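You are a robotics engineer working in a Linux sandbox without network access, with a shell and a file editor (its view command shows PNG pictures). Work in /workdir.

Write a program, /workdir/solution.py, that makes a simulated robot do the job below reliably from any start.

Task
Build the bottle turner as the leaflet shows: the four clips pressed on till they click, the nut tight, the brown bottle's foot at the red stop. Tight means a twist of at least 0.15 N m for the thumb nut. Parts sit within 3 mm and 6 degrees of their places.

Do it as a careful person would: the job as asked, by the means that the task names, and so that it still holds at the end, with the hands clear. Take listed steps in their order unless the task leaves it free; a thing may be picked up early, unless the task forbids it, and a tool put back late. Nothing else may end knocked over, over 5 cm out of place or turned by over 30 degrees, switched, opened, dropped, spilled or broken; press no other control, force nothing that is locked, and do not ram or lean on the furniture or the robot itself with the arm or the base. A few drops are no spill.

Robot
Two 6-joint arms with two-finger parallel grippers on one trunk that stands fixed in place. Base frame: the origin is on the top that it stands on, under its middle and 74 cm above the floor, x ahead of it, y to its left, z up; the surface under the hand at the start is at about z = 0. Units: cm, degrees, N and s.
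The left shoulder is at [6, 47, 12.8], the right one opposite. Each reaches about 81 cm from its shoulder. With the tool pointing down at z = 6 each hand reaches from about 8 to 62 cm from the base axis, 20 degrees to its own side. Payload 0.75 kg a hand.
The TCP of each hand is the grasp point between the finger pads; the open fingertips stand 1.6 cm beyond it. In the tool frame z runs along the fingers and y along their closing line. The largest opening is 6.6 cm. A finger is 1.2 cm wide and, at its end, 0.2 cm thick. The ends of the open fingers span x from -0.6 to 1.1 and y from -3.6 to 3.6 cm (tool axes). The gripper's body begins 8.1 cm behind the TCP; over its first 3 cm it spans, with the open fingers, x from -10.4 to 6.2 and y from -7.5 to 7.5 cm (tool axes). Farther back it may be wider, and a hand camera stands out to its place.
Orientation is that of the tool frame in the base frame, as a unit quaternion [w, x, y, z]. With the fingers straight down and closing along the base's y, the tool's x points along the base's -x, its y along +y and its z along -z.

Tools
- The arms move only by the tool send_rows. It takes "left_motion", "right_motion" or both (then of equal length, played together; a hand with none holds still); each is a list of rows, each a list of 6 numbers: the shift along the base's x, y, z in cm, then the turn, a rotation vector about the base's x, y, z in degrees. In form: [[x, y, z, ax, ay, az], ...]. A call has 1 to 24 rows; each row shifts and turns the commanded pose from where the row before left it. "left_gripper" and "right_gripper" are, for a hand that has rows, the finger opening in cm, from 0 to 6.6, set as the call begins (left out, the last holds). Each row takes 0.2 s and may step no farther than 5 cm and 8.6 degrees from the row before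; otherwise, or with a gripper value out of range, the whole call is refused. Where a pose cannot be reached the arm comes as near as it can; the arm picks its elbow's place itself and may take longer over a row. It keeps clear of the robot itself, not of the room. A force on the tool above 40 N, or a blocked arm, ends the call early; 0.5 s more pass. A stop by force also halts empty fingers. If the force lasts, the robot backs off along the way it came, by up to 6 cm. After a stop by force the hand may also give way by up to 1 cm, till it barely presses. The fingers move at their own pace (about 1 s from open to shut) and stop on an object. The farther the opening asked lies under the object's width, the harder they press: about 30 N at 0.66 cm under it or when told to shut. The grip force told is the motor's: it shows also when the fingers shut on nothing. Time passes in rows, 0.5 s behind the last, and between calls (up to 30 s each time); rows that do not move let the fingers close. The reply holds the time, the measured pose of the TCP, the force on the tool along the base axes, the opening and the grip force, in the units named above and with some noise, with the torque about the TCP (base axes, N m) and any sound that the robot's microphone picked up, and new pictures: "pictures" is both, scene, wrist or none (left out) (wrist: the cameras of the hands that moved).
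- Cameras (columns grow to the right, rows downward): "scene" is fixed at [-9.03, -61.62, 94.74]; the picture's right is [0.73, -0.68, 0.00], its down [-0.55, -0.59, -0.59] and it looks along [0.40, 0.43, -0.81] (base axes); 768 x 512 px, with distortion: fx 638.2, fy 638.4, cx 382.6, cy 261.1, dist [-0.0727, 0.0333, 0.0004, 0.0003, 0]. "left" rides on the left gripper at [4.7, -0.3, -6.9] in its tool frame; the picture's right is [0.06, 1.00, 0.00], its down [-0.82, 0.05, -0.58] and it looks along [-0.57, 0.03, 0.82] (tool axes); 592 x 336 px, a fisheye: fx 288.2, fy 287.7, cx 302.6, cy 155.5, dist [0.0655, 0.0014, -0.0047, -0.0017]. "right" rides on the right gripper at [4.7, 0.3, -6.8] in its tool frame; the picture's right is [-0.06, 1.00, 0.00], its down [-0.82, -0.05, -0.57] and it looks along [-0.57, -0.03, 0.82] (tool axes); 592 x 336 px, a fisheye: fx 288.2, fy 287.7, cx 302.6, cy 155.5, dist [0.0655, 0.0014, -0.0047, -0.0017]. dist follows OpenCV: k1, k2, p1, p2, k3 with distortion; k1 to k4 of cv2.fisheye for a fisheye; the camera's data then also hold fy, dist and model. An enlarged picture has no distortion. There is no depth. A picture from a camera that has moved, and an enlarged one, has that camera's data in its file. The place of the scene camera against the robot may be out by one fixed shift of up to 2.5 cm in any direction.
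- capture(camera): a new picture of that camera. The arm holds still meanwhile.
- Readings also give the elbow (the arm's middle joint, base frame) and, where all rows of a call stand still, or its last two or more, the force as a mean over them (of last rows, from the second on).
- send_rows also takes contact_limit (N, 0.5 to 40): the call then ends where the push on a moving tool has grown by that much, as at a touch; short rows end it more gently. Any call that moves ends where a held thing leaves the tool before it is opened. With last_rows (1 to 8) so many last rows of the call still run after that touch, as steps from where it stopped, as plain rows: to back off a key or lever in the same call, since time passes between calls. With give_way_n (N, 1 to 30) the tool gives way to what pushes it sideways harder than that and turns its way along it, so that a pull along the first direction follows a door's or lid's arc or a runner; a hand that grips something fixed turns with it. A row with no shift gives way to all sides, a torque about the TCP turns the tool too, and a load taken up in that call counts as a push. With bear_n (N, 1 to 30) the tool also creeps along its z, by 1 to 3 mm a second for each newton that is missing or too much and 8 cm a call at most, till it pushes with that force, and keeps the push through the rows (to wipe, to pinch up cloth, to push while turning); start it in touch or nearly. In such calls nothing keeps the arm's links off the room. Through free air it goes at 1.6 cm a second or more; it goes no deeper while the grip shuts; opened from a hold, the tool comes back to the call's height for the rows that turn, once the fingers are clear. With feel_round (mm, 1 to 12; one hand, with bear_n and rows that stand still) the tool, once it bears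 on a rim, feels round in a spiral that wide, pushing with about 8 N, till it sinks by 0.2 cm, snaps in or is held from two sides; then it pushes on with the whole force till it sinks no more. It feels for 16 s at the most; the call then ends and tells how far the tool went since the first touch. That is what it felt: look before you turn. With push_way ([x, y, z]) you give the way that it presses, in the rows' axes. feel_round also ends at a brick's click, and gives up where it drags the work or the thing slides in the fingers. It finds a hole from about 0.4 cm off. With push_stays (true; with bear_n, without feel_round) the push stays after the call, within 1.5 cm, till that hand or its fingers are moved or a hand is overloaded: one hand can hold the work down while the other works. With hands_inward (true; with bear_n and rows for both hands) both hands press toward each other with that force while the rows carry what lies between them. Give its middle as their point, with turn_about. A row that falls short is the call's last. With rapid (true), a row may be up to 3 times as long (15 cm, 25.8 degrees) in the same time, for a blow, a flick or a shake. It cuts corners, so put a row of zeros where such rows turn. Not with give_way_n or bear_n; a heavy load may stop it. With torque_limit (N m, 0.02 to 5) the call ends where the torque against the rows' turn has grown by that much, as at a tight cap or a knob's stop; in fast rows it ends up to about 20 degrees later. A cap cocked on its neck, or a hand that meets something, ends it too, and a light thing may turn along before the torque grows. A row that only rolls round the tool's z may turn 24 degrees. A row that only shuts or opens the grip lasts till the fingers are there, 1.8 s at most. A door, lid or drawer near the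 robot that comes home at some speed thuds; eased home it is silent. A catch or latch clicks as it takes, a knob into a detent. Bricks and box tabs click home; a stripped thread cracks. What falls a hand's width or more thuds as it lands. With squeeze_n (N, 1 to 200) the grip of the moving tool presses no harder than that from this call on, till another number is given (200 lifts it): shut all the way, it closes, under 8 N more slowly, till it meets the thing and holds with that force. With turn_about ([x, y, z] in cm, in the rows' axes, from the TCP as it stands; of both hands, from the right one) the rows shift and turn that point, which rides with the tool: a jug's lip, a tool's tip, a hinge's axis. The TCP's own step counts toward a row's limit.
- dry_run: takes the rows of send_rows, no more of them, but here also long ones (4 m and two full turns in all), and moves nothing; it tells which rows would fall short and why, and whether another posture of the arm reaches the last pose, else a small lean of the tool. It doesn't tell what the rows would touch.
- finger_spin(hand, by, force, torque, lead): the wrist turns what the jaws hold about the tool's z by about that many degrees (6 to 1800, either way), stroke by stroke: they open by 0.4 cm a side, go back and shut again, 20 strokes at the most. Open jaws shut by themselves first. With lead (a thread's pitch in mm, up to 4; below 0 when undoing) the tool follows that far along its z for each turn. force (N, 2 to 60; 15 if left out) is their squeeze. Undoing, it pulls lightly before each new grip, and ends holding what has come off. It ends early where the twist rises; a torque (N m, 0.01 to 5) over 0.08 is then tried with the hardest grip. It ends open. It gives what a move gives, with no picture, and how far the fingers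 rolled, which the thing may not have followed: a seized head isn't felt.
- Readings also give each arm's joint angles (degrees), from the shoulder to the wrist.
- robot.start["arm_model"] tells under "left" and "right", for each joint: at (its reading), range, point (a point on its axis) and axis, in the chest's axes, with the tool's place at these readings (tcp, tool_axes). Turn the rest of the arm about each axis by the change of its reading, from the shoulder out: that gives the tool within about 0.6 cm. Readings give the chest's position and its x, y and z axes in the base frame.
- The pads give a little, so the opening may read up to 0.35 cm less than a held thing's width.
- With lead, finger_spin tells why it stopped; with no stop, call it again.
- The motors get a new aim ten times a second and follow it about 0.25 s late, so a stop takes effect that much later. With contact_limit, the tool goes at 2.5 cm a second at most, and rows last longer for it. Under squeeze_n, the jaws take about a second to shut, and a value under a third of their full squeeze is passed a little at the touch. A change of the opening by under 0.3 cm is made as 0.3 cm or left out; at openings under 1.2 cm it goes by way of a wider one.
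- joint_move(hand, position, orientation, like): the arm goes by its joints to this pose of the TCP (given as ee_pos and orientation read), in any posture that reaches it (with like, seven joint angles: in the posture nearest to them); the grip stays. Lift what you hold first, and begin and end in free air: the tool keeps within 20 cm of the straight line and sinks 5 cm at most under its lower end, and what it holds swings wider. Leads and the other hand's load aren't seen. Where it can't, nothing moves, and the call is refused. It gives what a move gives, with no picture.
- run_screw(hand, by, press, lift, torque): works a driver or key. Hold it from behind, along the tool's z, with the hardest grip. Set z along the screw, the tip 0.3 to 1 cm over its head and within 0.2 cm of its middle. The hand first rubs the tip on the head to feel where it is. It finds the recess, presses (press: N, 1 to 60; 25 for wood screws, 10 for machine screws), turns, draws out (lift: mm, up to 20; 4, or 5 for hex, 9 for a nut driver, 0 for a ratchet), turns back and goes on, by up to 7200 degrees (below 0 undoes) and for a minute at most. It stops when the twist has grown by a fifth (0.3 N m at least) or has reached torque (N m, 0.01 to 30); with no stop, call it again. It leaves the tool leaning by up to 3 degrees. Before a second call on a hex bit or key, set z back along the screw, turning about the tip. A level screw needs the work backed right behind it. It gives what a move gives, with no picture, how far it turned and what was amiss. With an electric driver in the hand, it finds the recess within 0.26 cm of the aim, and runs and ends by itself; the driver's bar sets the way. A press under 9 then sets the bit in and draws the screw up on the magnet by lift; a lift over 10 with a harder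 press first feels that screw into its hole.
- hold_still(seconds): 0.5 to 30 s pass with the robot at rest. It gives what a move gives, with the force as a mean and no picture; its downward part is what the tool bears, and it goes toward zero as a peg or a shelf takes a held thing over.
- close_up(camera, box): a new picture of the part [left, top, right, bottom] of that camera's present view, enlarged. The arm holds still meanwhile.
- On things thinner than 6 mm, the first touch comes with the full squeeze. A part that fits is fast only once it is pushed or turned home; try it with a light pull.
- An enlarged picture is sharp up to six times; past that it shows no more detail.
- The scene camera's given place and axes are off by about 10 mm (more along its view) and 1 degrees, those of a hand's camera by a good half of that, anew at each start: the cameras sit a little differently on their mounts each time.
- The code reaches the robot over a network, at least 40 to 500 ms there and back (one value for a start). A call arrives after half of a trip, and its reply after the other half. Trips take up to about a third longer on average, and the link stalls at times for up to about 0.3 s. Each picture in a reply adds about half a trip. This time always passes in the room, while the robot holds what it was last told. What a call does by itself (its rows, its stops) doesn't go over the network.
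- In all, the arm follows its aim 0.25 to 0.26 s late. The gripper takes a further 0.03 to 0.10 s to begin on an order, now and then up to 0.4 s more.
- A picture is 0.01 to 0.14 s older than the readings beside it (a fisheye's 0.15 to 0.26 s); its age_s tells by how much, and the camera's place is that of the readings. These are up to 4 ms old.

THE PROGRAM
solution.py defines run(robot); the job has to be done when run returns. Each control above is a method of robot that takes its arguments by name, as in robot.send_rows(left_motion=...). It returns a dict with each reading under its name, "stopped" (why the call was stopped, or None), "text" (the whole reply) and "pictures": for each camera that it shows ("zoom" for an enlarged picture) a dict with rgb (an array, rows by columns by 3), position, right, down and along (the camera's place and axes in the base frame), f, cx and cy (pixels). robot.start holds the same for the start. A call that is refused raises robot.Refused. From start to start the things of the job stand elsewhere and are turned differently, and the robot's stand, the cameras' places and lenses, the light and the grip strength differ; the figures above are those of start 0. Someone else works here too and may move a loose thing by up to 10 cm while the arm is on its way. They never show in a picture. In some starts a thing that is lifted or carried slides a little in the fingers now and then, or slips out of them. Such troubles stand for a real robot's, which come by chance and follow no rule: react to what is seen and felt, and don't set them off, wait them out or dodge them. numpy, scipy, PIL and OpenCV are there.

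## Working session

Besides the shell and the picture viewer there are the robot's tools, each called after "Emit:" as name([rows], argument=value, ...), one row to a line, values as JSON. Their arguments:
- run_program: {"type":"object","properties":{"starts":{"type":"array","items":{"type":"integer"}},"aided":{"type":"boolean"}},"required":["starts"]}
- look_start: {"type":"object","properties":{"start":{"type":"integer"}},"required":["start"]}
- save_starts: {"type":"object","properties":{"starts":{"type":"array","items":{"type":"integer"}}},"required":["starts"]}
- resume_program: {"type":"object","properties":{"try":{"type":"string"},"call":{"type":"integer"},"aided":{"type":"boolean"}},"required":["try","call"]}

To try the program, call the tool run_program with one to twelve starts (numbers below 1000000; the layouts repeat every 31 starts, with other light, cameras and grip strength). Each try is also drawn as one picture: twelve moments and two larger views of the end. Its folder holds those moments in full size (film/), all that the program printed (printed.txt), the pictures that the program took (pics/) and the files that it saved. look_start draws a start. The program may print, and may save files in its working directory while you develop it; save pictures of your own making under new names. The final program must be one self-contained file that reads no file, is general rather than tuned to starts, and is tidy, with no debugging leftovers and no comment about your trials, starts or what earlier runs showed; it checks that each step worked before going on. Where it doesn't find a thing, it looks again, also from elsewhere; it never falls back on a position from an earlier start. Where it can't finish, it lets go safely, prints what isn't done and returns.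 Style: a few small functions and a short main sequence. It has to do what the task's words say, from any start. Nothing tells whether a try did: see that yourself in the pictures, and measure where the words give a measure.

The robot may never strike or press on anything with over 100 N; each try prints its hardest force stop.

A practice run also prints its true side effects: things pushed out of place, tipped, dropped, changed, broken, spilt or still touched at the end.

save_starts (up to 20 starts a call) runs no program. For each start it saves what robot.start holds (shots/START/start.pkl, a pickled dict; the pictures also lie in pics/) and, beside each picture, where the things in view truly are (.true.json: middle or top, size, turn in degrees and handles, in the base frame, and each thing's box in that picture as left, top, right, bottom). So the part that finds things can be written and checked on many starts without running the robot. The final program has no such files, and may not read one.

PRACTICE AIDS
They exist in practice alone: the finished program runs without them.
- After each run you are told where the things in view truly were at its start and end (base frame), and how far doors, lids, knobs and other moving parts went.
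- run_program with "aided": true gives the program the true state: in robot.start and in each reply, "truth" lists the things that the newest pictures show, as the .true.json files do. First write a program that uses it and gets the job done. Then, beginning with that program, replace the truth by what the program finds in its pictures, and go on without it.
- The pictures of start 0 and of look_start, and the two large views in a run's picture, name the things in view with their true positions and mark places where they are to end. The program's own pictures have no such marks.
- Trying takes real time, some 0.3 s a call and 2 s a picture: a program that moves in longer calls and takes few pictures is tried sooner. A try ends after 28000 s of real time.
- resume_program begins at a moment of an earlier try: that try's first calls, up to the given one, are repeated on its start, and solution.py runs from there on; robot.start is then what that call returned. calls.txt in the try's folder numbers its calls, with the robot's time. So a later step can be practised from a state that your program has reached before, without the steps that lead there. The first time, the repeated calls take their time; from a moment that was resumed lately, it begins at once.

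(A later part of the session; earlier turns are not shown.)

View /workdir/tmp/m.png

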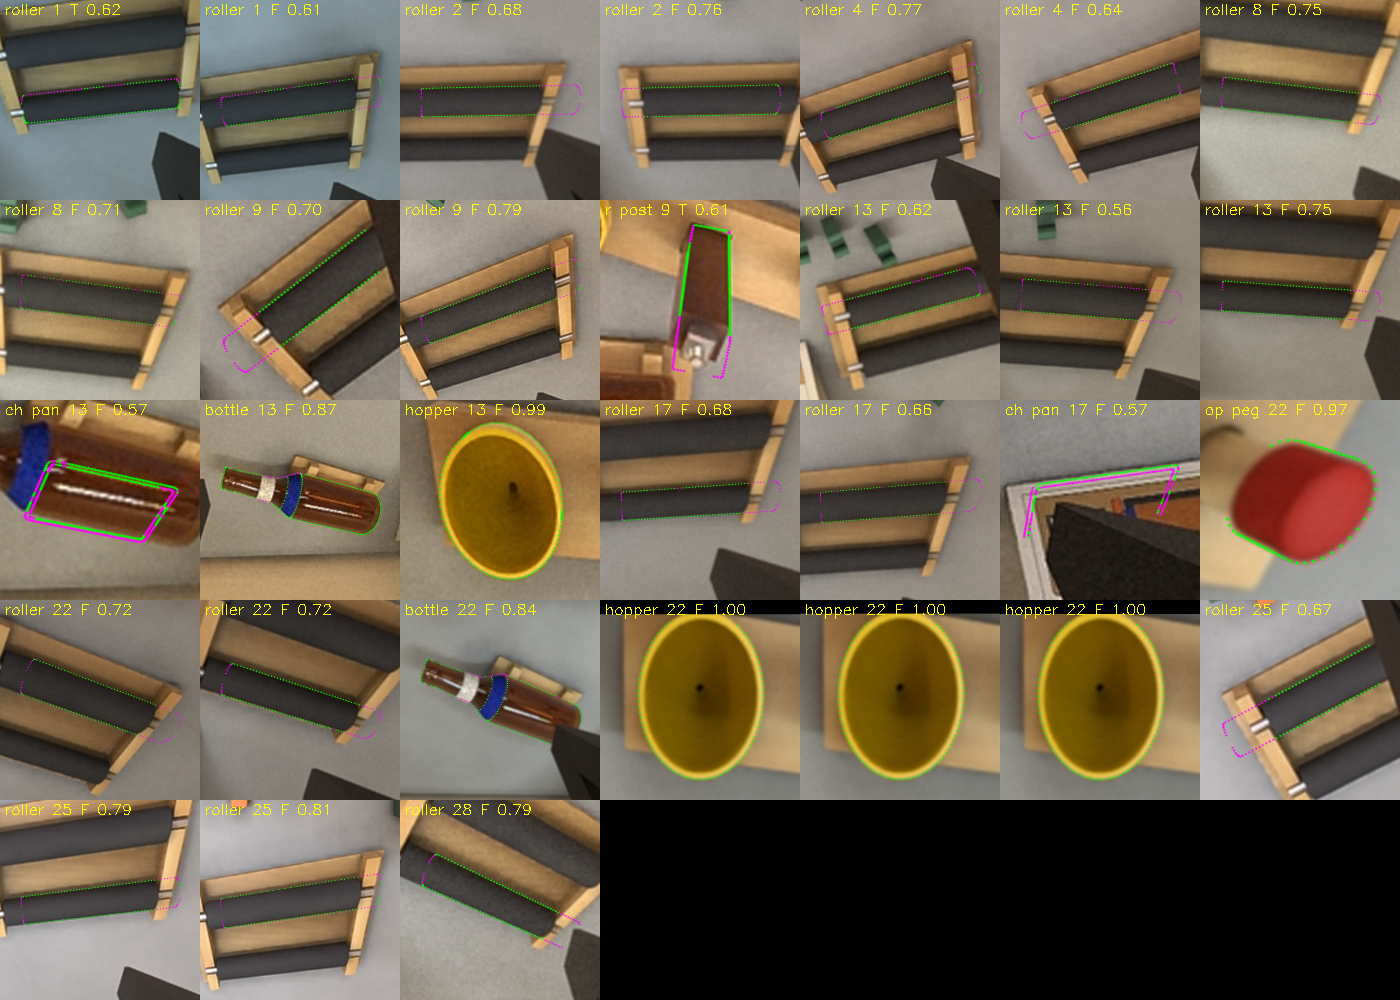

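```bash
cd /workdir && ls -la . src dev && wc -l src/*.py
```

```text
.:
total 56
drwxr-xr-x  9 agent agent 4096 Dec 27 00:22 .
drwxr-xr-x 22 root  root  4096 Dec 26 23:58 ..
-rw-r--r--  1 agent agent  142 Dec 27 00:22 build.py
drwxr-xr-x  3 agent agent 4096 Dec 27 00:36 dev
-rw-r--r--  1 agent agent  799 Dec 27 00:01 montage.py
drwxr-xr-x  2 agent agent 4096 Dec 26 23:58 pics
drwxr-xr-x 24 agent agent 4096 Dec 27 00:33 runs
drwxr-xr-x 42 agent agent 4096 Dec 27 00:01 shots
-rw-r--r--  1 agent agent  630 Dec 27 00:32 solution.py
drwxr-xr-x  2 agent agent 4096 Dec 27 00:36 src
drwxr-xr-x  3 agent agent 4096 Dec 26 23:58 start0
drwxr-xr-x  2 agent agent 4096 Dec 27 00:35 tmp
-rw-r--r--  1 agent agent  373 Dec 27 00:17 truth.py

dev:
total 132
drwxr-xr-x 3 agent agent  4096 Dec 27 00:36 .
drwxr-xr-x 9 agent agent  4096 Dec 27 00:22 ..
drwxr-xr-x 2 agent agent  4096 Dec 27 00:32 __pycache__
-rw-r--r-- 1 agent agent  2009 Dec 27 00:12 arm.py
-rw-r--r-- 1 agent agent   306 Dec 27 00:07 bp.py
-rw-r--r-- 1 agent agent  1776 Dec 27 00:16 col.py
-rw-r--r-- 1 agent agent 26506 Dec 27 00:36 core.py
-rw-r--r-- 1 agent agent  2108 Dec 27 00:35 d1.py
-rw-r--r-- 1 agent agent  1367 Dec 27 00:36 d2.py
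-rw-r--r-- 1 agent agent  1685 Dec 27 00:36 d3.py
-rw-r--r-- 1 agent agent   932 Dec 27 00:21 g.py
-rw-r--r-- 1 agent agent  1386 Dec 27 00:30 k1.py
-rw-r--r-- 1 agent agent  1750 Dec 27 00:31 k2.py
-rw-r--r-- 1 agent agent  1628 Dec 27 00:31 k3.py
-rw-r--r-- 1 agent agent  1831 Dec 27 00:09 kin.py
-rw-r--r-- 1 agent agent  1616 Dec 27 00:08 m_base.py
-rw-r--r-- 1 agent agent   645 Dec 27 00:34 m_bottle.py
-rw-r--r-- 1 agent agent  2552 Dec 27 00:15 m_finger.py
-rw-r--r-- 1 agent agent  1608 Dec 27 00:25 m_finger2.py
-rw-r--r-- 1 agent agent  4106 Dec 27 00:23 m_parts.py
-rw-r--r-- 1 agent agent  1315 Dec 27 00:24 m_parts2.py
-rw-r--r-- 1 agent agent  1126 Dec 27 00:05 rec.py
-rw-r--r-- 1 agent agent  1085 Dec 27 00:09 shapes.py
-rw-r--r-- 1 agent agent  3896 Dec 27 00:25 tools.py
-rw-r--r-- 1 agent agent  7564 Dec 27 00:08 vis.py

src:
total 44
drwxr-xr-x 2 agent agent  4096 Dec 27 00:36 .
drwxr-xr-x 9 agent agent  4096 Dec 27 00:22 ..
-rw-r--r-- 1 agent agent  5928 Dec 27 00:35 a_geometry.py
-rw-r--r-- 1 agent agent 10286 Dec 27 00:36 b_vision.py
-rw-r--r-- 1 agent agent  3958 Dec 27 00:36 c_parts.py
-rw-r--r-- 1 agent agent  4710 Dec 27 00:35 d_arm.py
-rw-r--r-- 1 agent agent  1624 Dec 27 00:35 e_find.py
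  153 src/a_geometry.py
  189 src/b_vision.py
   66 src/c_parts.py
   89 src/d_arm.py
   28 src/e_find.py
  525 total
```

```bash
cd /workdir && cat src/a_geometry.py src/b_vision.py
```

```text
import cv2
import numpy as np
from scipy.spatial.transform import Rotation

# ---------------------------------------------------------------- geometry (cm, degrees)


def unit(v):
    v = np.asarray(v, float)
    return v / np.maximum(np.linalg.norm(v, axis=-1, keepdims=True), 1e-12)


def frame(shift=(0, 0, 0), turn=(0, 0, 0)):
    pose = np.eye(4)
    pose[:3, :3] = cv2.Rodrigues(np.radians(np.asarray(turn, float)))[0]
    pose[:3, 3] = shift
    return pose


def about_y(angle):
    return frame(turn=(0, angle, 0))


def about_z(angle):
    return frame(turn=(0, 0, angle))


ALONG_X = about_y(90)


def from_axes(axes, origin):
    u, _, v = np.linalg.svd(np.transpose(axes))
    pose = frame(origin)
    pose[:3, :3] = u @ v
    return pose


def inv(pose):
    back = np.eye(4)
    back[:3, :3] = pose[:3, :3].T
    back[:3, 3] = -pose[:3, :3].T @ pose[:3, 3]
    return back


def apply(pose, points):
    return np.asarray(points, float) @ pose[:3, :3].T + pose[:3, 3]


def gap(a, b):
    """The shift and turn, in the outer axes, that take pose a to pose b."""
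    turn = Rotation.from_matrix(b[:3, :3] @ a[:3, :3].T).as_rotvec(degrees=True)
    return np.r_[b[:3, 3] - a[:3, 3], turn]


def moved(pose, shift=(0, 0, 0), turn=(0, 0, 0)):
    """The pose shifted, and turned about its own origin, in the outer axes."""
    new = frame(turn=turn) @ pose
    new[:3, 3] = pose[:3, 3] + shift
    return new


def spread(pose, pivot, shift, turn):
    """Covariance, in the axes of pose, of errors that are given in the frame pivot."""
    link = inv(pose) @ pivot
    carry = np.kron(np.eye(2), link[:3, :3])
    carry[:3, 3:] = np.radians(np.cross(link[:3, 3], link[:3, :3].T).T)
    sigmas = np.r_[np.broadcast_to(shift, 3), np.broadcast_to(turn, 3)]
    return carry @ np.diag(sigmas ** 2) @ carry.T


def rect(width, depth, z, x=0, y=0, radius=0):
    angles = np.linspace(0, np.pi / 2, 5 if radius else 1)
    return np.array([[x + a * (width / 2 - radius) + radius * np.cos(t),
                      y + b * (depth / 2 - radius) + radius * np.sin(t), z]
                     for k, (a, b) in enumerate([(1, 1), (-1, 1), (-1, -1), (1, -1)])
                     for t in angles + k * np.pi / 2])


def box(colour, low, high):
    (x, y, _), (width, depth, _) = np.add(low, high) / 2, np.subtract(high, low)
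    return loft(colour, [rect(width, depth, z, x, y) for z in (low[2], high[2])])


def circle(diameter, z, x=0, y=0):
    t = np.arange(32) * np.pi / 16
    return np.c_[x + diameter / 2 * np.cos(t), y + diameter / 2 * np.sin(t), np.full(32, z)]


def loft(colour, rings, pose=np.eye(4)):
    """A stack of convex rings as (colour, edges, solids); an edge is two ends and two face normals."""
    ring = apply(pose, rings)
    ahead = np.roll(ring, -1, 1)
    side = unit(np.cross(ahead[1:] - ring[:-1], ring[1:] - ahead[:-1]))
    axis = np.tile(unit(np.cross(ring[0], ahead[0]).sum(0)), (1, ring.shape[1], 1))
    faces = np.concatenate([-axis, side, axis])
    around = np.stack([ring, ahead, faces[:-1], faces[1:]], 2)
    along = np.stack([ring[:-1], ring[1:], side, np.roll(side, 1, 1)], 2)
    solids = []
    for k, normals in enumerate(side):
        normals = np.r_[normals, axis[0, :1], -axis[0, :1]]
        solids.append((normals, (normals @ np.r_[ring[k], ring[k + 1]].T).max(1)))
    return colour, np.r_[around.reshape(-1, 4, 3), along.reshape(-1, 4, 3)], solids


def turned(colour, profile, pose=np.eye(4)):
    return loft(colour, [circle(diameter, z) for diameter, z in profile], pose)


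def rim(colour, ring, hole=True):
    """The border of an upward face, with the colour outside it (a hole) or inside it."""
    ahead = np.roll(ring, -1, 0)
    up = np.tile([0.0, 0.0, 1.0], (len(ring), 1))
    away = unit(np.cross(up, ahead - ring)) * (1 if hole else -1)
    return colour, np.stack([ring, ahead, up, away], 1), []


def band(colour, diameter, x, way):
    """The border of a painted band round the x axis; way points off the paint."""
    ring = apply(ALONG_X, circle(diameter, x))
    return colour, np.stack([ring, np.roll(ring, -1, 0), unit(ring * [0, 1, 1]), np.tile([way, 0, 0], (32, 1))], 1), []


class Shape:
    """Convex solids, and points along their edges."""

    def __init__(self, step, *pieces):
        self.solids = [solid for piece in pieces for solid in piece[2]]
        edges = np.concatenate([piece[1] for piece in pieces])
        owner = np.concatenate([np.full(len(piece[1]), k) for k, piece in enumerate(pieces)])
        length = np.linalg.norm(edges[:, 1] - edges[:, 0], axis=1)
        count = np.maximum(np.round(length / step), 1).astype(int)
        part = np.concatenate([(np.arange(n) + 0.5) / n for n in count])
        start, end, one, two = np.repeat(edges, count, 0).transpose(1, 0, 2)
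        owner = np.repeat(owner, count)
        points = start + part[:, None] * (end - start)
        is_rim = np.array([not piece[2] for piece in pieces])[owner]
        keep = is_rim | (self.distance(points + 0.01 * one) > 1e-4) & (self.distance(points + 0.01 * two) > 1e-4)
        self.points, self.way, self.one, self.two = points[keep], unit(end - start)[keep], one[keep], two[keep]
        self.is_rim = is_rim[keep]
        self.length = np.repeat(length / count, count)[keep]
        self.colour = np.array([piece[0] for piece in pieces])[owner[keep]]
        self.low, self.high = points.min(0), points.max(0)

    def distance(self, points):
        return np.min([(points @ normals.T - limits).max(1) for normals, limits in self.solids], 0)

    def hides(self, eye, points, grow):
        hidden = np.zeros(len(points), bool)
        for normals, limits in self.solids:
            rate = (points - eye) @ normals.T
            at = (limits + grow - normals @ eye) / np.where(rate == 0, 1e-12, rate)
            hidden |= np.where(rate < 0, at, 0).max(1, initial=0) < np.where(rate >= 0, at, 1).min(1, initial=1)
        return hidden


# ---------------------------------------------------------------- fitting shapes to pictures


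def ramp(x, low, high):
    return np.clip((x - low) / (high - low), 0, 1)


TABLE = (4, 64), (-62, 62)  # the stretch of x and y that is searched

# How much a pixel looks like each material, from a = log red/green, b = log blue/green, v = log green.
COLOURS = {
    "green": lambda a, b, v: ramp(a, -0.03, -0.22) * ramp(b, 0.15, 0) * ramp(v, 5.45, 5.3),
    "orange": lambda a, b, v: ramp(a, 0.15, 0.45) * ramp(b, -0.25, -0.45),
    "red": lambda a, b, v: ramp(a, 0.5, 0.85) * ramp(b, -0.65, -0.45),
    "brown": lambda a, b, v: ramp(a + 0.25 * b, 0.15, 0.35),
    "glass": lambda a, b, v: 0.8 * ramp(a, 0.05, 0.45) + 0.7 * ramp(v, 5.2, 4.3),
    "blue": lambda a, b, v: ramp(b, 0.1, 0.3),
    "lit blue": lambda a, b, v: 2 * v + ramp(b, 0.1, 0.3),
    "yellow": lambda a, b, v: ramp(b + 0.8 * a, -0.35, -0.7),
    "wood": lambda a, b, v: ramp(b, -0.1, -0.3) * ramp(a, -0.25, -0.15) * ramp(v, 3.8, 4.4),
    "lit wood": lambda a, b, v: 2.5 * v + 1.5 * ramp(b, -0.05, -0.25),
    "black": lambda a, b, v: ramp(v, 5.1, 4.3) * ramp(np.hypot(a - 0.05, b + 0.05), 0.6, 0.2),
    "white": lambda a, b, v: 4 * v,
    "paper": lambda a, b, v: 4 * v + 2 * b,
}


def sample(image, pixels):
    flat = pixels.reshape(len(pixels), -1, 2).astype(np.float32)
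    values = cv2.remap(image, flat, None, cv2.INTER_LINEAR, borderMode=cv2.BORDER_REPLICATE)
    return values.reshape(pixels.shape[:-1] + image.shape[2:])


class Picture:
    """An enlarged (pinhole) picture, its camera's pose and its colour cast."""

    def __init__(self, data, pose, cast):
        self.image = cv2.GaussianBlur(np.asarray(data["rgb"], np.float32), (0, 0), 0.7)
        self.focal, self.centre, self.pose = data["f"], np.array([data["cx"], data["cy"]]), pose
        red, green, blue = cv2.split(np.log(self.image + 6))
        self.tints = red - green - np.float32(cast[0]), blue - green - np.float32(cast[1]), green
        self.maps = {}

    def likeness(self, colour, blur=0):
        if (colour, blur) not in self.maps:
            self.maps[colour, blur] = (cv2.GaussianBlur(self.likeness(colour), (0, 0), blur) if blur
                                       else COLOURS[colour](*self.tints).astype(np.float32))
        return self.maps[colour, blur]

    def project(self, points):
        local = apply(inv(self.pose), points)
        return local[..., :2] / np.maximum(local[..., 2:], 1e-3) * self.focal + self.centre

    def shows(self, points, covers=()):
        """Which points lie in the picture and behind none of the (shape, pose) covers."""
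        pixels = self.project(points)
        seen = (pixels > 4).all(1) & (pixels < np.array(self.image.shape[1::-1]) - 5).all(1)
        for shape, pose in covers:
            eye = apply(inv(pose), self.pose[:3, 3])
            seen[seen] = ~shape.hides(eye, apply(inv(pose), points[seen]), 0.08)
        return seen


class Outline:
    """A shape's visible outline: pixels, outward normals, and how the pixels follow the pose."""

    def __init__(self, picture, shape, pose, covers):
        eye = apply(inv(pose), picture.pose[:3, 3])
        sight = unit(eye - shape.points)
        one, two = (shape.one * sight).sum(1), (shape.two * sight).sum(1)
        i = np.flatnonzero(np.where(shape.is_rim, one > 0.1, one * two < 0) & (shape.colour != ""))
        i = i[picture.shows(apply(pose, shape.points[i]), covers)]
        outward = shape.two + shape.one * ~shape.is_rim[:, None]
        beyond = 30 * (shape.points[i] + 0.03 * outward[i] - eye) + eye
        i = i[~shape.hides(eye, np.where(shape.is_rim[i, None], shape.points[i], beyond), -0.01)]
        self.index, self.points, self.colour = i, shape.points[i], shape.colour[i]
        self.pixels = picture.project(apply(pose, self.points))
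        steps = np.eye(6) * 1e-3
        self.motion = np.stack([picture.project(apply(pose @ frame(d[:3], d[3:]), self.points)) - self.pixels
                                for d in steps], -1) * 1e3
        along = (self.motion[..., :3] * shape.way[i, None]).sum(-1)
        self.normal = unit(along[:, ::-1] * [1, -1])
        self.normal *= np.sign(np.einsum("ni,nij,nj->n", self.normal, self.motion[..., :3], outward[i]))[:, None]
        self.slope = np.einsum("ni,nij->nj", self.normal, self.motion)
        self.length = np.minimum(np.linalg.norm(along, axis=1) * shape.length[i], 12)

    def contrast(self, picture, pixels, width, blur=0):
        """The fall of the material's likeness across the outline, at pixels (points by trials by 2)."""
        fall = np.zeros(pixels.shape[:2])
        for colour in set(self.colour):
            k, image = self.colour == colour, picture.likeness(colour, blur)
            step = width * self.normal[k, None]
            fall[k] = sample(image, pixels[k] - step) - sample(image, pixels[k] + step)
        return np.clip(fall, -1, 1)

    def offsets(self, picture, reach):
        """How far the picture's edges lie from the outline, and how clear they are."""
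        steps = np.arange(-reach - 2, reach + 3)
        line = self.pixels[:, None] + steps[:, None] * self.normal[:, None]
        beside = 1.3 * self.normal[:, None, ::-1] * [1, -1]
        rgb = sum(sample(picture.image, line + k * beside) for k in (-1, 0, 1)) / 3
        steep = np.linalg.norm(rgb[:, 2:] - rgb[:, :-2], axis=2)
        peak = (steep[:, 1:-1] >= steep[:, 2:]) & (steep[:, 1:-1] >= steep[:, :-2]) & (steep[:, 1:-1] > 4)
        clear = peak * self.contrast(picture, line[:, 2:-2], 2.5).clip(0)
        best = (clear * np.exp(-(steps[2:-2] / reach) ** 2)).argmax(1)
        rows = np.arange(len(best))
        before, at, after = (steep[rows, best + k] for k in range(3))
        fine = 0.5 * (before - after) / np.minimum(before - 2 * at + after, -1e-6)
        return steps[best + 2] + fine.clip(-1, 1), ramp(clear[rows, best], 0.08, 0.35)


def likely_steps(picture, outline, cov):
    """A few pose changes within cov that put the outline on its material's borders."""
    random = np.random.default_rng(0)
    root = np.linalg.cholesky(cov)
    motion = outline.motion @ root
    loose = np.sqrt((np.square(outline.slope @ root)).sum(1).mean())
    widest = max(2, np.linalg.norm(outline.pixels.std(0)) / 4)
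    trials, jitter = np.zeros((1, 6)), 1.3
    while jitter * loose > 1.5 or len(trials) == 1:
        trials = np.r_[trials, trials[random.integers(len(trials), size=700)] + jitter * random.normal(size=(700, 6))]
        width = 2 ** round(np.log2(np.clip(jitter * loose / 3, 2, min(widest, 16))))
        pixels = outline.pixels[:, None] + (motion @ trials.T).transpose(0, 2, 1)
        score = outline.length @ outline.contrast(picture, pixels, width, width / 2) / outline.length.sum()
        trials = trials[np.argsort(0.004 * (trials ** 2).sum(1) - score)[:20]]
        jitter *= 0.55
    return trials[[0, 4, 19]] @ root.T


class Fit:
    """A shape's pose in a picture, its covariance, and the share of its outline that was found."""

    def __init__(self, picture, shape, guess, cov, covers=(), step=np.zeros(6)):
        self.pose, self.cov, self.share, self.seen = guess @ frame(step[:3], step[3:]), cov, 0.0, 0.0
        prior = np.linalg.inv(cov)
        for reach in (8, 5, 3, 3):
            outline = Outline(picture, shape, self.pose, covers)
            if len(outline.pixels) < 8:
                return
            offset, clear = outline.offsets(picture, reach)
            drift = gap(np.eye(4), inv(guess) @ self.pose)
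            weight = clear * outline.length / max(outline.length.sum(), 100) * 80
            step = np.zeros(6)
            for scale in np.maximum(reach * np.array([0.7, 0.35, 0.2, 0.1]), 0.6):
                pull = outline.slope.T * weight / (1 + ((offset - outline.slope @ step) / scale) ** 2)
                self.cov = np.linalg.inv(prior + pull @ outline.slope)
                step = self.cov @ (pull @ offset - prior @ drift)
            self.pose = self.pose @ frame(step[:3], step[3:])
        self.seen = outline.length.sum()
        self.share = (clear * (abs(offset - outline.slope @ step) < 1.5)) @ outline.length / self.seen
        self.surprise = np.sqrt(drift @ prior @ drift)


def fit(picture, shape, guess, cov, covers=()):
    """The best fit of the shape near the guessed pose."""
    outline = Outline(picture, shape, guess, covers)
    steps = likely_steps(picture, outline, cov) if len(outline.pixels) >= 8 else [np.zeros(6)]
    return max((Fit(picture, shape, guess, cov, covers, step) for step in steps), key=lambda found: found.share)


def places(picture, colour, size, height, covers, count):
    """Likely (x, y, heading) of a patch of this colour and size on a level plane, the best first."""
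    cell = 0.25 if max(size) < 6 else 0.5
    xs, ys = np.arange(*TABLE[0], cell), np.arange(*TABLE[1], cell)
    plane = np.stack(np.meshgrid(xs, ys, [height], indexing="ij"), -1)[:, :, 0]
    pixels = picture.project(plane)
    image = picture.likeness(colour)
    if colour == "white":
        image = ramp(image - picture.likeness(colour, 5), 0.1, 0.5)
    seen = cv2.resize(picture.shows(plane[::4, ::4].reshape(-1, 3), covers).reshape(-1, len(ys[::4])).astype(np.float32),
                      plane.shape[1::-1])
    plan = sample(image, pixels).clip(0, 1) * seen
    reach = int(np.hypot(*size) / 2 / cell) + 5
    offsets = np.stack(np.meshgrid(*[np.arange(-reach, reach + 1) * cell] * 2, [0], indexing="ij"), -1)[:, :, 0]
    headings = range(0, 180, 10) if max(size) > 6 else [0]
    scores = []
    for heading in headings:
        out = (abs(apply(about_z(-heading), offsets)[..., :2]) - np.array(size) / 2).max(-1)
        inside = (out <= 0) & ((out > -0.6) | (colour != "white"))
        around = (out > 0.5) & (out < 1.5) | (out < -1) & (colour == "white")
        scores.append(cv2.filter2D(plan, -1, inside / inside.sum() - 0.7 * around / around.sum()))
    score, found = np.max(scores, 0), []
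    while len(found) < count and score.max() > 0.2:
        i, j = np.unravel_index(score.argmax(), score.shape)
        found.append((xs[i], ys[j], headings[np.argmax([s[i, j] for s in scores])]))
        score[np.linalg.norm(plane[..., :2] - found[-1][:2], axis=2) < max(2.2, max(size) / 5)] = 0
    return found
```

```bash
cd /workdir && cat src/c_parts.py src/d_arm.py src/e_find.py build.py solution.py
```

```text
# ---------------------------------------------------------------- the hand and the parts


def fingers(width):
    pieces = []
    for way in (1, -1):
        sections = [(-8, -2.7, 2.6, 0.9, 3.0), (-5.5, -2.8, 3.0, 0.7, 2.9), (-3, -1.86, 1.69, 0.45, 2.16),
                    (1.55, -0.21, 0.78, 0, 0.165)]
        rings = [rect(x1 - x0, y1 - y0, z, (x0 + x1) / 2, way * (width + y0 + y1) / 2) for z, x0, x1, y0, y1 in sections]
        pieces += [loft("", rings[:3]), loft("black", rings[2:])]
    return pieces


class Kind:
    """A kind of thing: its shape, its main colour, and the heights at which it may be found."""

    def __init__(self, name, count, colour, rests, *pieces, step=0.15, symmetry=180):
        self.name, self.count, self.colour, self.rests, self.symmetry = name, count, colour, rests, symmetry
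        self.shape = Shape(step, *pieces)


def at(z, turn=(0, 0, 0)):
    return frame((0, 0, z), turn)


BLOCK_HOLES = [(3.4, 0.6), (3.4, -4.6), (-13.4, 0.6), (-13.4, -4.6)]
BASE = Kind("base", 1, "wood", [at(0)],
            loft("", [rect(32, 16, z, radius=0.8) for z in (0, 2.4)]),
            loft("", [rect(4.2, 3.8, z, 7.8, 5.5, 0.3) for z in (2.4, 4.6)]),
            rim("lit wood", rect(32, 16, 2.4, radius=0.8), hole=False),
            rim("lit wood", rect(4.2, 3.8, 4.6, 7.8, 5.5, 0.3), hole=False),
            *(rim("lit wood", ring) for ring in [rect(1.46, 2.26, 2.4, x, y) for x, y in BLOCK_HOLES] + [
                circle(1.48, 2.4, -11, -2), rect(9.12, 5.72, 2.4, 10, -2), rect(2.26, 1.86, 4.6, 7.8, 5.5)]),
            step=0.25, symmetry=360)
PEG = Kind("stop peg", 1, "red", [at(0.5)],
           turned("", [(1.4, 0), (1.4, 5.8)]), turned("red", [(1.8, 5.8), (1.8, 8.25), (1.5, 8.4)]), symmetry=0)
BLOCK = Kind("bearing block", 4, "green", [at(0)],
             loft("green", [rect(1.3, 2.1, 0), rect(1.4, 2.2, 0.05), rect(1.4, 2.2, 3.8)]),
             *(loft("green", [rect(1.4, 0.665, z, 0, way * 0.7675) for z in (3.8, 4.79)] + [rect(1.4, 0.41, 5, 0, way * 0.8)])
               for way in (1, -1)))
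ROLLER = Kind("roller", 2, "black", [at(2.3)],
              turned("black", [(2.65, -7.6), (2.8, -7.52), (2.8, 7.52), (2.65, 7.6)], ALONG_X),
              turned("", [(0.8, -9.1), (0.8, 9.1)], ALONG_X), step=0.3)
CLIP = Kind("clip", 4, "orange", [at(0)],
            loft("orange", [rect(1.4, 2.9, 1.1), rect(1.4, 2.9, 1.35), rect(1.3, 2.8, 1.4)]),
            box("orange", (-0.7, 1.12, 0), (0.7, 1.45, 1.1)), box("orange", (-0.7, -1.45, 0), (0.7, -1.12, 1.1)))
POST = Kind("hopper post", 1, "brown", [at(0.5)],
            box("brown", (-1.1, -0.9, 0), (1.1, 0.9, 11.4)),
            loft("", [rect(1.2, 1.2, 11.4), rect(1.2, 1.2, 12.35), rect(0.9, 0.9, 12.5)]),
            turned("", [(0.6, 12.5), (0.6, 13.4)]))
PAN = Kind("catch pan", 1, "white", [at(0)],
           loft("", [rect(9, 5.6, z, radius=0.43) for z in (0, 3)]),
           rim("white", rect(9, 5.6, 3, radius=0.43), hole=False), rim("white", rect(8.44, 5.04, 3, radius=0.2)))
BOTTLE = Kind("bottle", 1, "glass", [at(3.7)],
              turned("glass", [(4.8, -10), (5.8, -9.4), (5.8, 0.9), (5.5, 1.4), (3.1, 3.7), (2.5, 8.6), (2.6, 10)], ALONG_X),
              band("blue", 5.8, 1.1, -1), band("blue", 4.3, 2.6, 1), step=0.3, symmetry=360)
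ARM = Kind("hopper arm", 1, "blue", [at(0)],
           loft("blue", [rect(3, 10.7, z, radius=0.6) for z in (0, 1.2)]),
           rim("lit blue", rect(1.3, 1.3, 1.2, 0, 3.85)), rim("lit blue", circle(1.95, 1.2, 0, -3.65)), symmetry=360)
NUT = Kind("thumb nut", 1, "yellow", [at(0)],
           turned("yellow", [(2.5, 0), (2.5, 1.3)]), turned("yellow", [(1.3, 1.3), (1.1, 1.65), (0.4, 1.85)]), symmetry=0)
HOPPER = Kind("hopper", 1, "yellow", [at(0.5)],
              turned("", [(1.8, 0), (1.8, 2.6)]), turned("yellow", [(2.8, 2.6), (5, 4.8), (5, 6.4)]), symmetry=0)
LEAFLET = Kind("leaflet", 1, "paper", [], loft("paper", [rect(0.2, 42.2, z) for z in (0, 30.3)], about_y(30)), step=0.5)


# ---------------------------------------------------------------- the arms


FRICTION = np.array([0.17, 1.2, 0.5, 0.15, 0.28, 0.15])  # degrees by which each joint trails its command


def pointing(place, heading=0, lean=0):
    """A tool pose that points down, then leans its wrist back from the heading, toward its camera."""
    return frame(place) @ about_z(heading) @ about_y(180 - lean)


class Arm:
    """One arm's kinematics, and moves that allow for the friction and sag of its joints."""

    def __init__(self, robot, side):
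        self.robot, self.side = robot, side
        model = robot.start["arm_model"][side]
        chain = np.array([model["point"][k] for k in (1, 3, 5)] + [model["tcp"]])
        self.shoulder = chain[0] + robot.start["chest position"]
        self.links = np.linalg.norm(np.diff(chain, axis=0), axis=1)
        self.note(robot.start)
        self.limits = np.delete(model["range"], 2, 0).T
        self.limits[:, 1:3] += self.joints[1:3] - np.array(model["at"])[[1, 3]]
        self.command = self.reading
        self.lag = np.c_[np.zeros(6), FRICTION]
        self.doubt = np.array([np.diag([0.5, half / 3]) ** 2 for half in FRICTION])

    def forward(self, joints):
        """The poses of the elbow, the wrist and the tool."""
        waist, shoulder, elbow, twist, bend, roll = joints
        upper, fore, hand = (frame((0, 0, length)) for length in self.links)
        at_elbow = frame(self.shoulder) @ about_z(waist) @ about_y(shoulder) @ upper @ about_y(elbow)
        return at_elbow, at_elbow @ fore, at_elbow @ fore @ about_z(twist) @ about_y(bend) @ about_z(roll) @ hand

    def inverse(self, pose):
        """Joint angles for a tool pose; beyond its reach the arm is left straight."""
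        upper, fore, hand = self.links
        wrist = pose[:3, 3] - hand * pose[:3, 2] - self.shoulder
        elbow = np.arccos(np.clip((wrist @ wrist - upper ** 2 - fore ** 2) / (2 * upper * fore), -1, 1))
        shoulder = (np.arctan2(np.hypot(*wrist[:2]), wrist[2])
                    - np.arctan2(fore * np.sin(elbow), upper + fore * np.cos(elbow)))
        waist, shoulder, elbow = np.degrees([np.arctan2(wrist[1], wrist[0]), shoulder, elbow])
        rest = (about_z(waist) @ about_y(shoulder + elbow)).T @ pose
        return np.r_[waist, shoulder, elbow, np.degrees([np.arctan2(rest[1, 2], rest[0, 2]),
                                                         np.arccos(np.clip(rest[2, 2], -1, 1)),
                                                         np.arctan2(rest[2, 1], -rest[2, 0])])]

    def note(self, reply):
        self.reply = reply
        self.reading = frame(reply[self.side + "_ee_pos"])
        self.reading[:3, :3] = Rotation.from_quat(np.roll(reply[self.side + "_orientation"], -1)).as_matrix()
        self.joints = self.inverse(self.reading)
        self.width = reply[self.side + "_gripper_width"]

    def send(self, rows, **options):
        for first in range(0, len(rows), 24):
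            motion = [[float(x) for x in row] for row in rows[first:first + 24]]
            self.note(self.robot.send_rows(**{self.side + "_motion": motion}, **options))
            for row in motion:
                self.command = moved(self.command, row[:3], row[3:])
            if self.reply["stopped"]:
                self.command = self.reading
                break

    def follow(self, path, free=True, **options):
        """Go through joint angles, each commanded ahead by the lag expected for its direction."""
        rows, command, before, last = [], self.command, self.joints, self.joints
        way = np.zeros(6)
        for joints in path:
            way = np.where(abs(joints - last) > 0.03, np.sign(joints - last), way)
            aim = joints + self.lag[:, 0] + way * self.lag[:, 1]
            step = gap(command, self.forward(aim)[2])
            count = int(max(np.linalg.norm(step[:3]) / 4.9, np.linalg.norm(step[3:]) / 8.5)) + 1
            rows += [step / count] * count
            command, last = moved(command, step[:3], step[3:]), joints
        self.send(rows, **options)
        self.doubt += np.diag([1, 0.2]) * ((0.008 * abs(self.joints - before).max() + 0.03) * FRICTION[:, None, None]) ** 2
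        if free and not self.reply["stopped"]:
            self.learn(way, aim - self.joints)

    def learn(self, way, lag):
        for k in np.flatnonzero(way):
            mix = np.array([1, way[k]])
            gain = self.doubt[k] @ mix / (mix @ self.doubt[k] @ mix + (0.03 + 0.06 * FRICTION[k]) ** 2)
            self.lag[k] += gain * (lag[k] - mix @ self.lag[k])
            self.doubt[k] -= np.outer(gain, mix @ self.doubt[k])
        self.lag[:, 1] = self.lag[:, 1].clip(0.2 * FRICTION, 2.5 * FRICTION)


# ---------------------------------------------------------------- finding things


def colour_cast(data):
    """The camera's tint on the grey table: the commonest tint that is near grey."""
    red, green, blue = cv2.split(np.log(cv2.GaussianBlur(np.asarray(data["rgb"], np.float32), (0, 0), 2) + 6))
    tints = np.dstack([red - green, blue - green])[:len(green) // 2][green[:len(green) // 2] > 4.3]
    cast = np.median(tints[tints[:, 0] - tints[:, 1] < np.percentile(tints[:, 0] - tints[:, 1], 60)], 0)
    for _ in range(3):
        cast = np.median(tints[np.linalg.norm(tints - cast, axis=1) < 0.08], 0)
    return cast


def candidates(picture, kind, covers, blur):
    """Fits of the kind at the likely places of a picture; blur is the doubt in the camera's pose."""
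    for rest in kind.rests:
        points = apply(rest, kind.shape.points[kind.shape.colour != ""])
        low, high = np.percentile(points, [1, 99], axis=0)
        size, middle = (high - low)[:2], (high + low) / 2
        for x, y, heading in places(picture, kind.colour, size, middle[2], covers, kind.count + 2):
            step, doubt = (180, 4) if max(size) > 6 else (45, 14)
            guesses = [frame((x, y, 0)) @ about_z(heading + turn) @ frame(-middle * [1, 1, 0]) @ rest
                       for turn in range(0, max(kind.symmetry, 1), step)]
            yield max((fit(picture, kind.shape, guess, spread(guess, frame(guess[:3, 3]), (0.5, 0.5, 0.1), (0.1, 0.1, doubt))
                           + spread(guess, picture.pose, 0.2 * blur, blur), covers) for guess in guesses),
                      key=lambda found: found.share)
import glob,sys
src=''.join(open(f).read() for f in sorted(glob.glob('/workdir/src/[a-z]_*.py')))
open('/workdir/dev/core.py','w').write(src)
import numpy as np, sys, time, pickle
sys.path.insert(0,'/workdir/dev')
from rec import Rec
from core import *
def swing(A,T,step=6):
    q=A.inverse(T); n=int(abs(q-A.joints).max()/step)+2
    A.follow([A.joints+(q-A.joints)*k/n for k in range(1,n+1)])
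def run(robot):
    robot=Rec(robot)
    L=Arm(robot,'left');R=Arm(robot,'right')
    V=lambda g,x,y,z,h,l:pointing([x,g*y,z],g*h,l)
    for A,g in ((L,1),(R,-1)): swing(A,V(g,24,28,28,-20,-20))
    for A,g in ((L,1),(R,-1)):
        for v in ((24,28,28,-20,-20),(26,8,26,-10,5),(37,33,26,0,15)):
            swing(A,V(g,*v)); robot.close_up(camera=A.side,box=[60,0,540,336])
```

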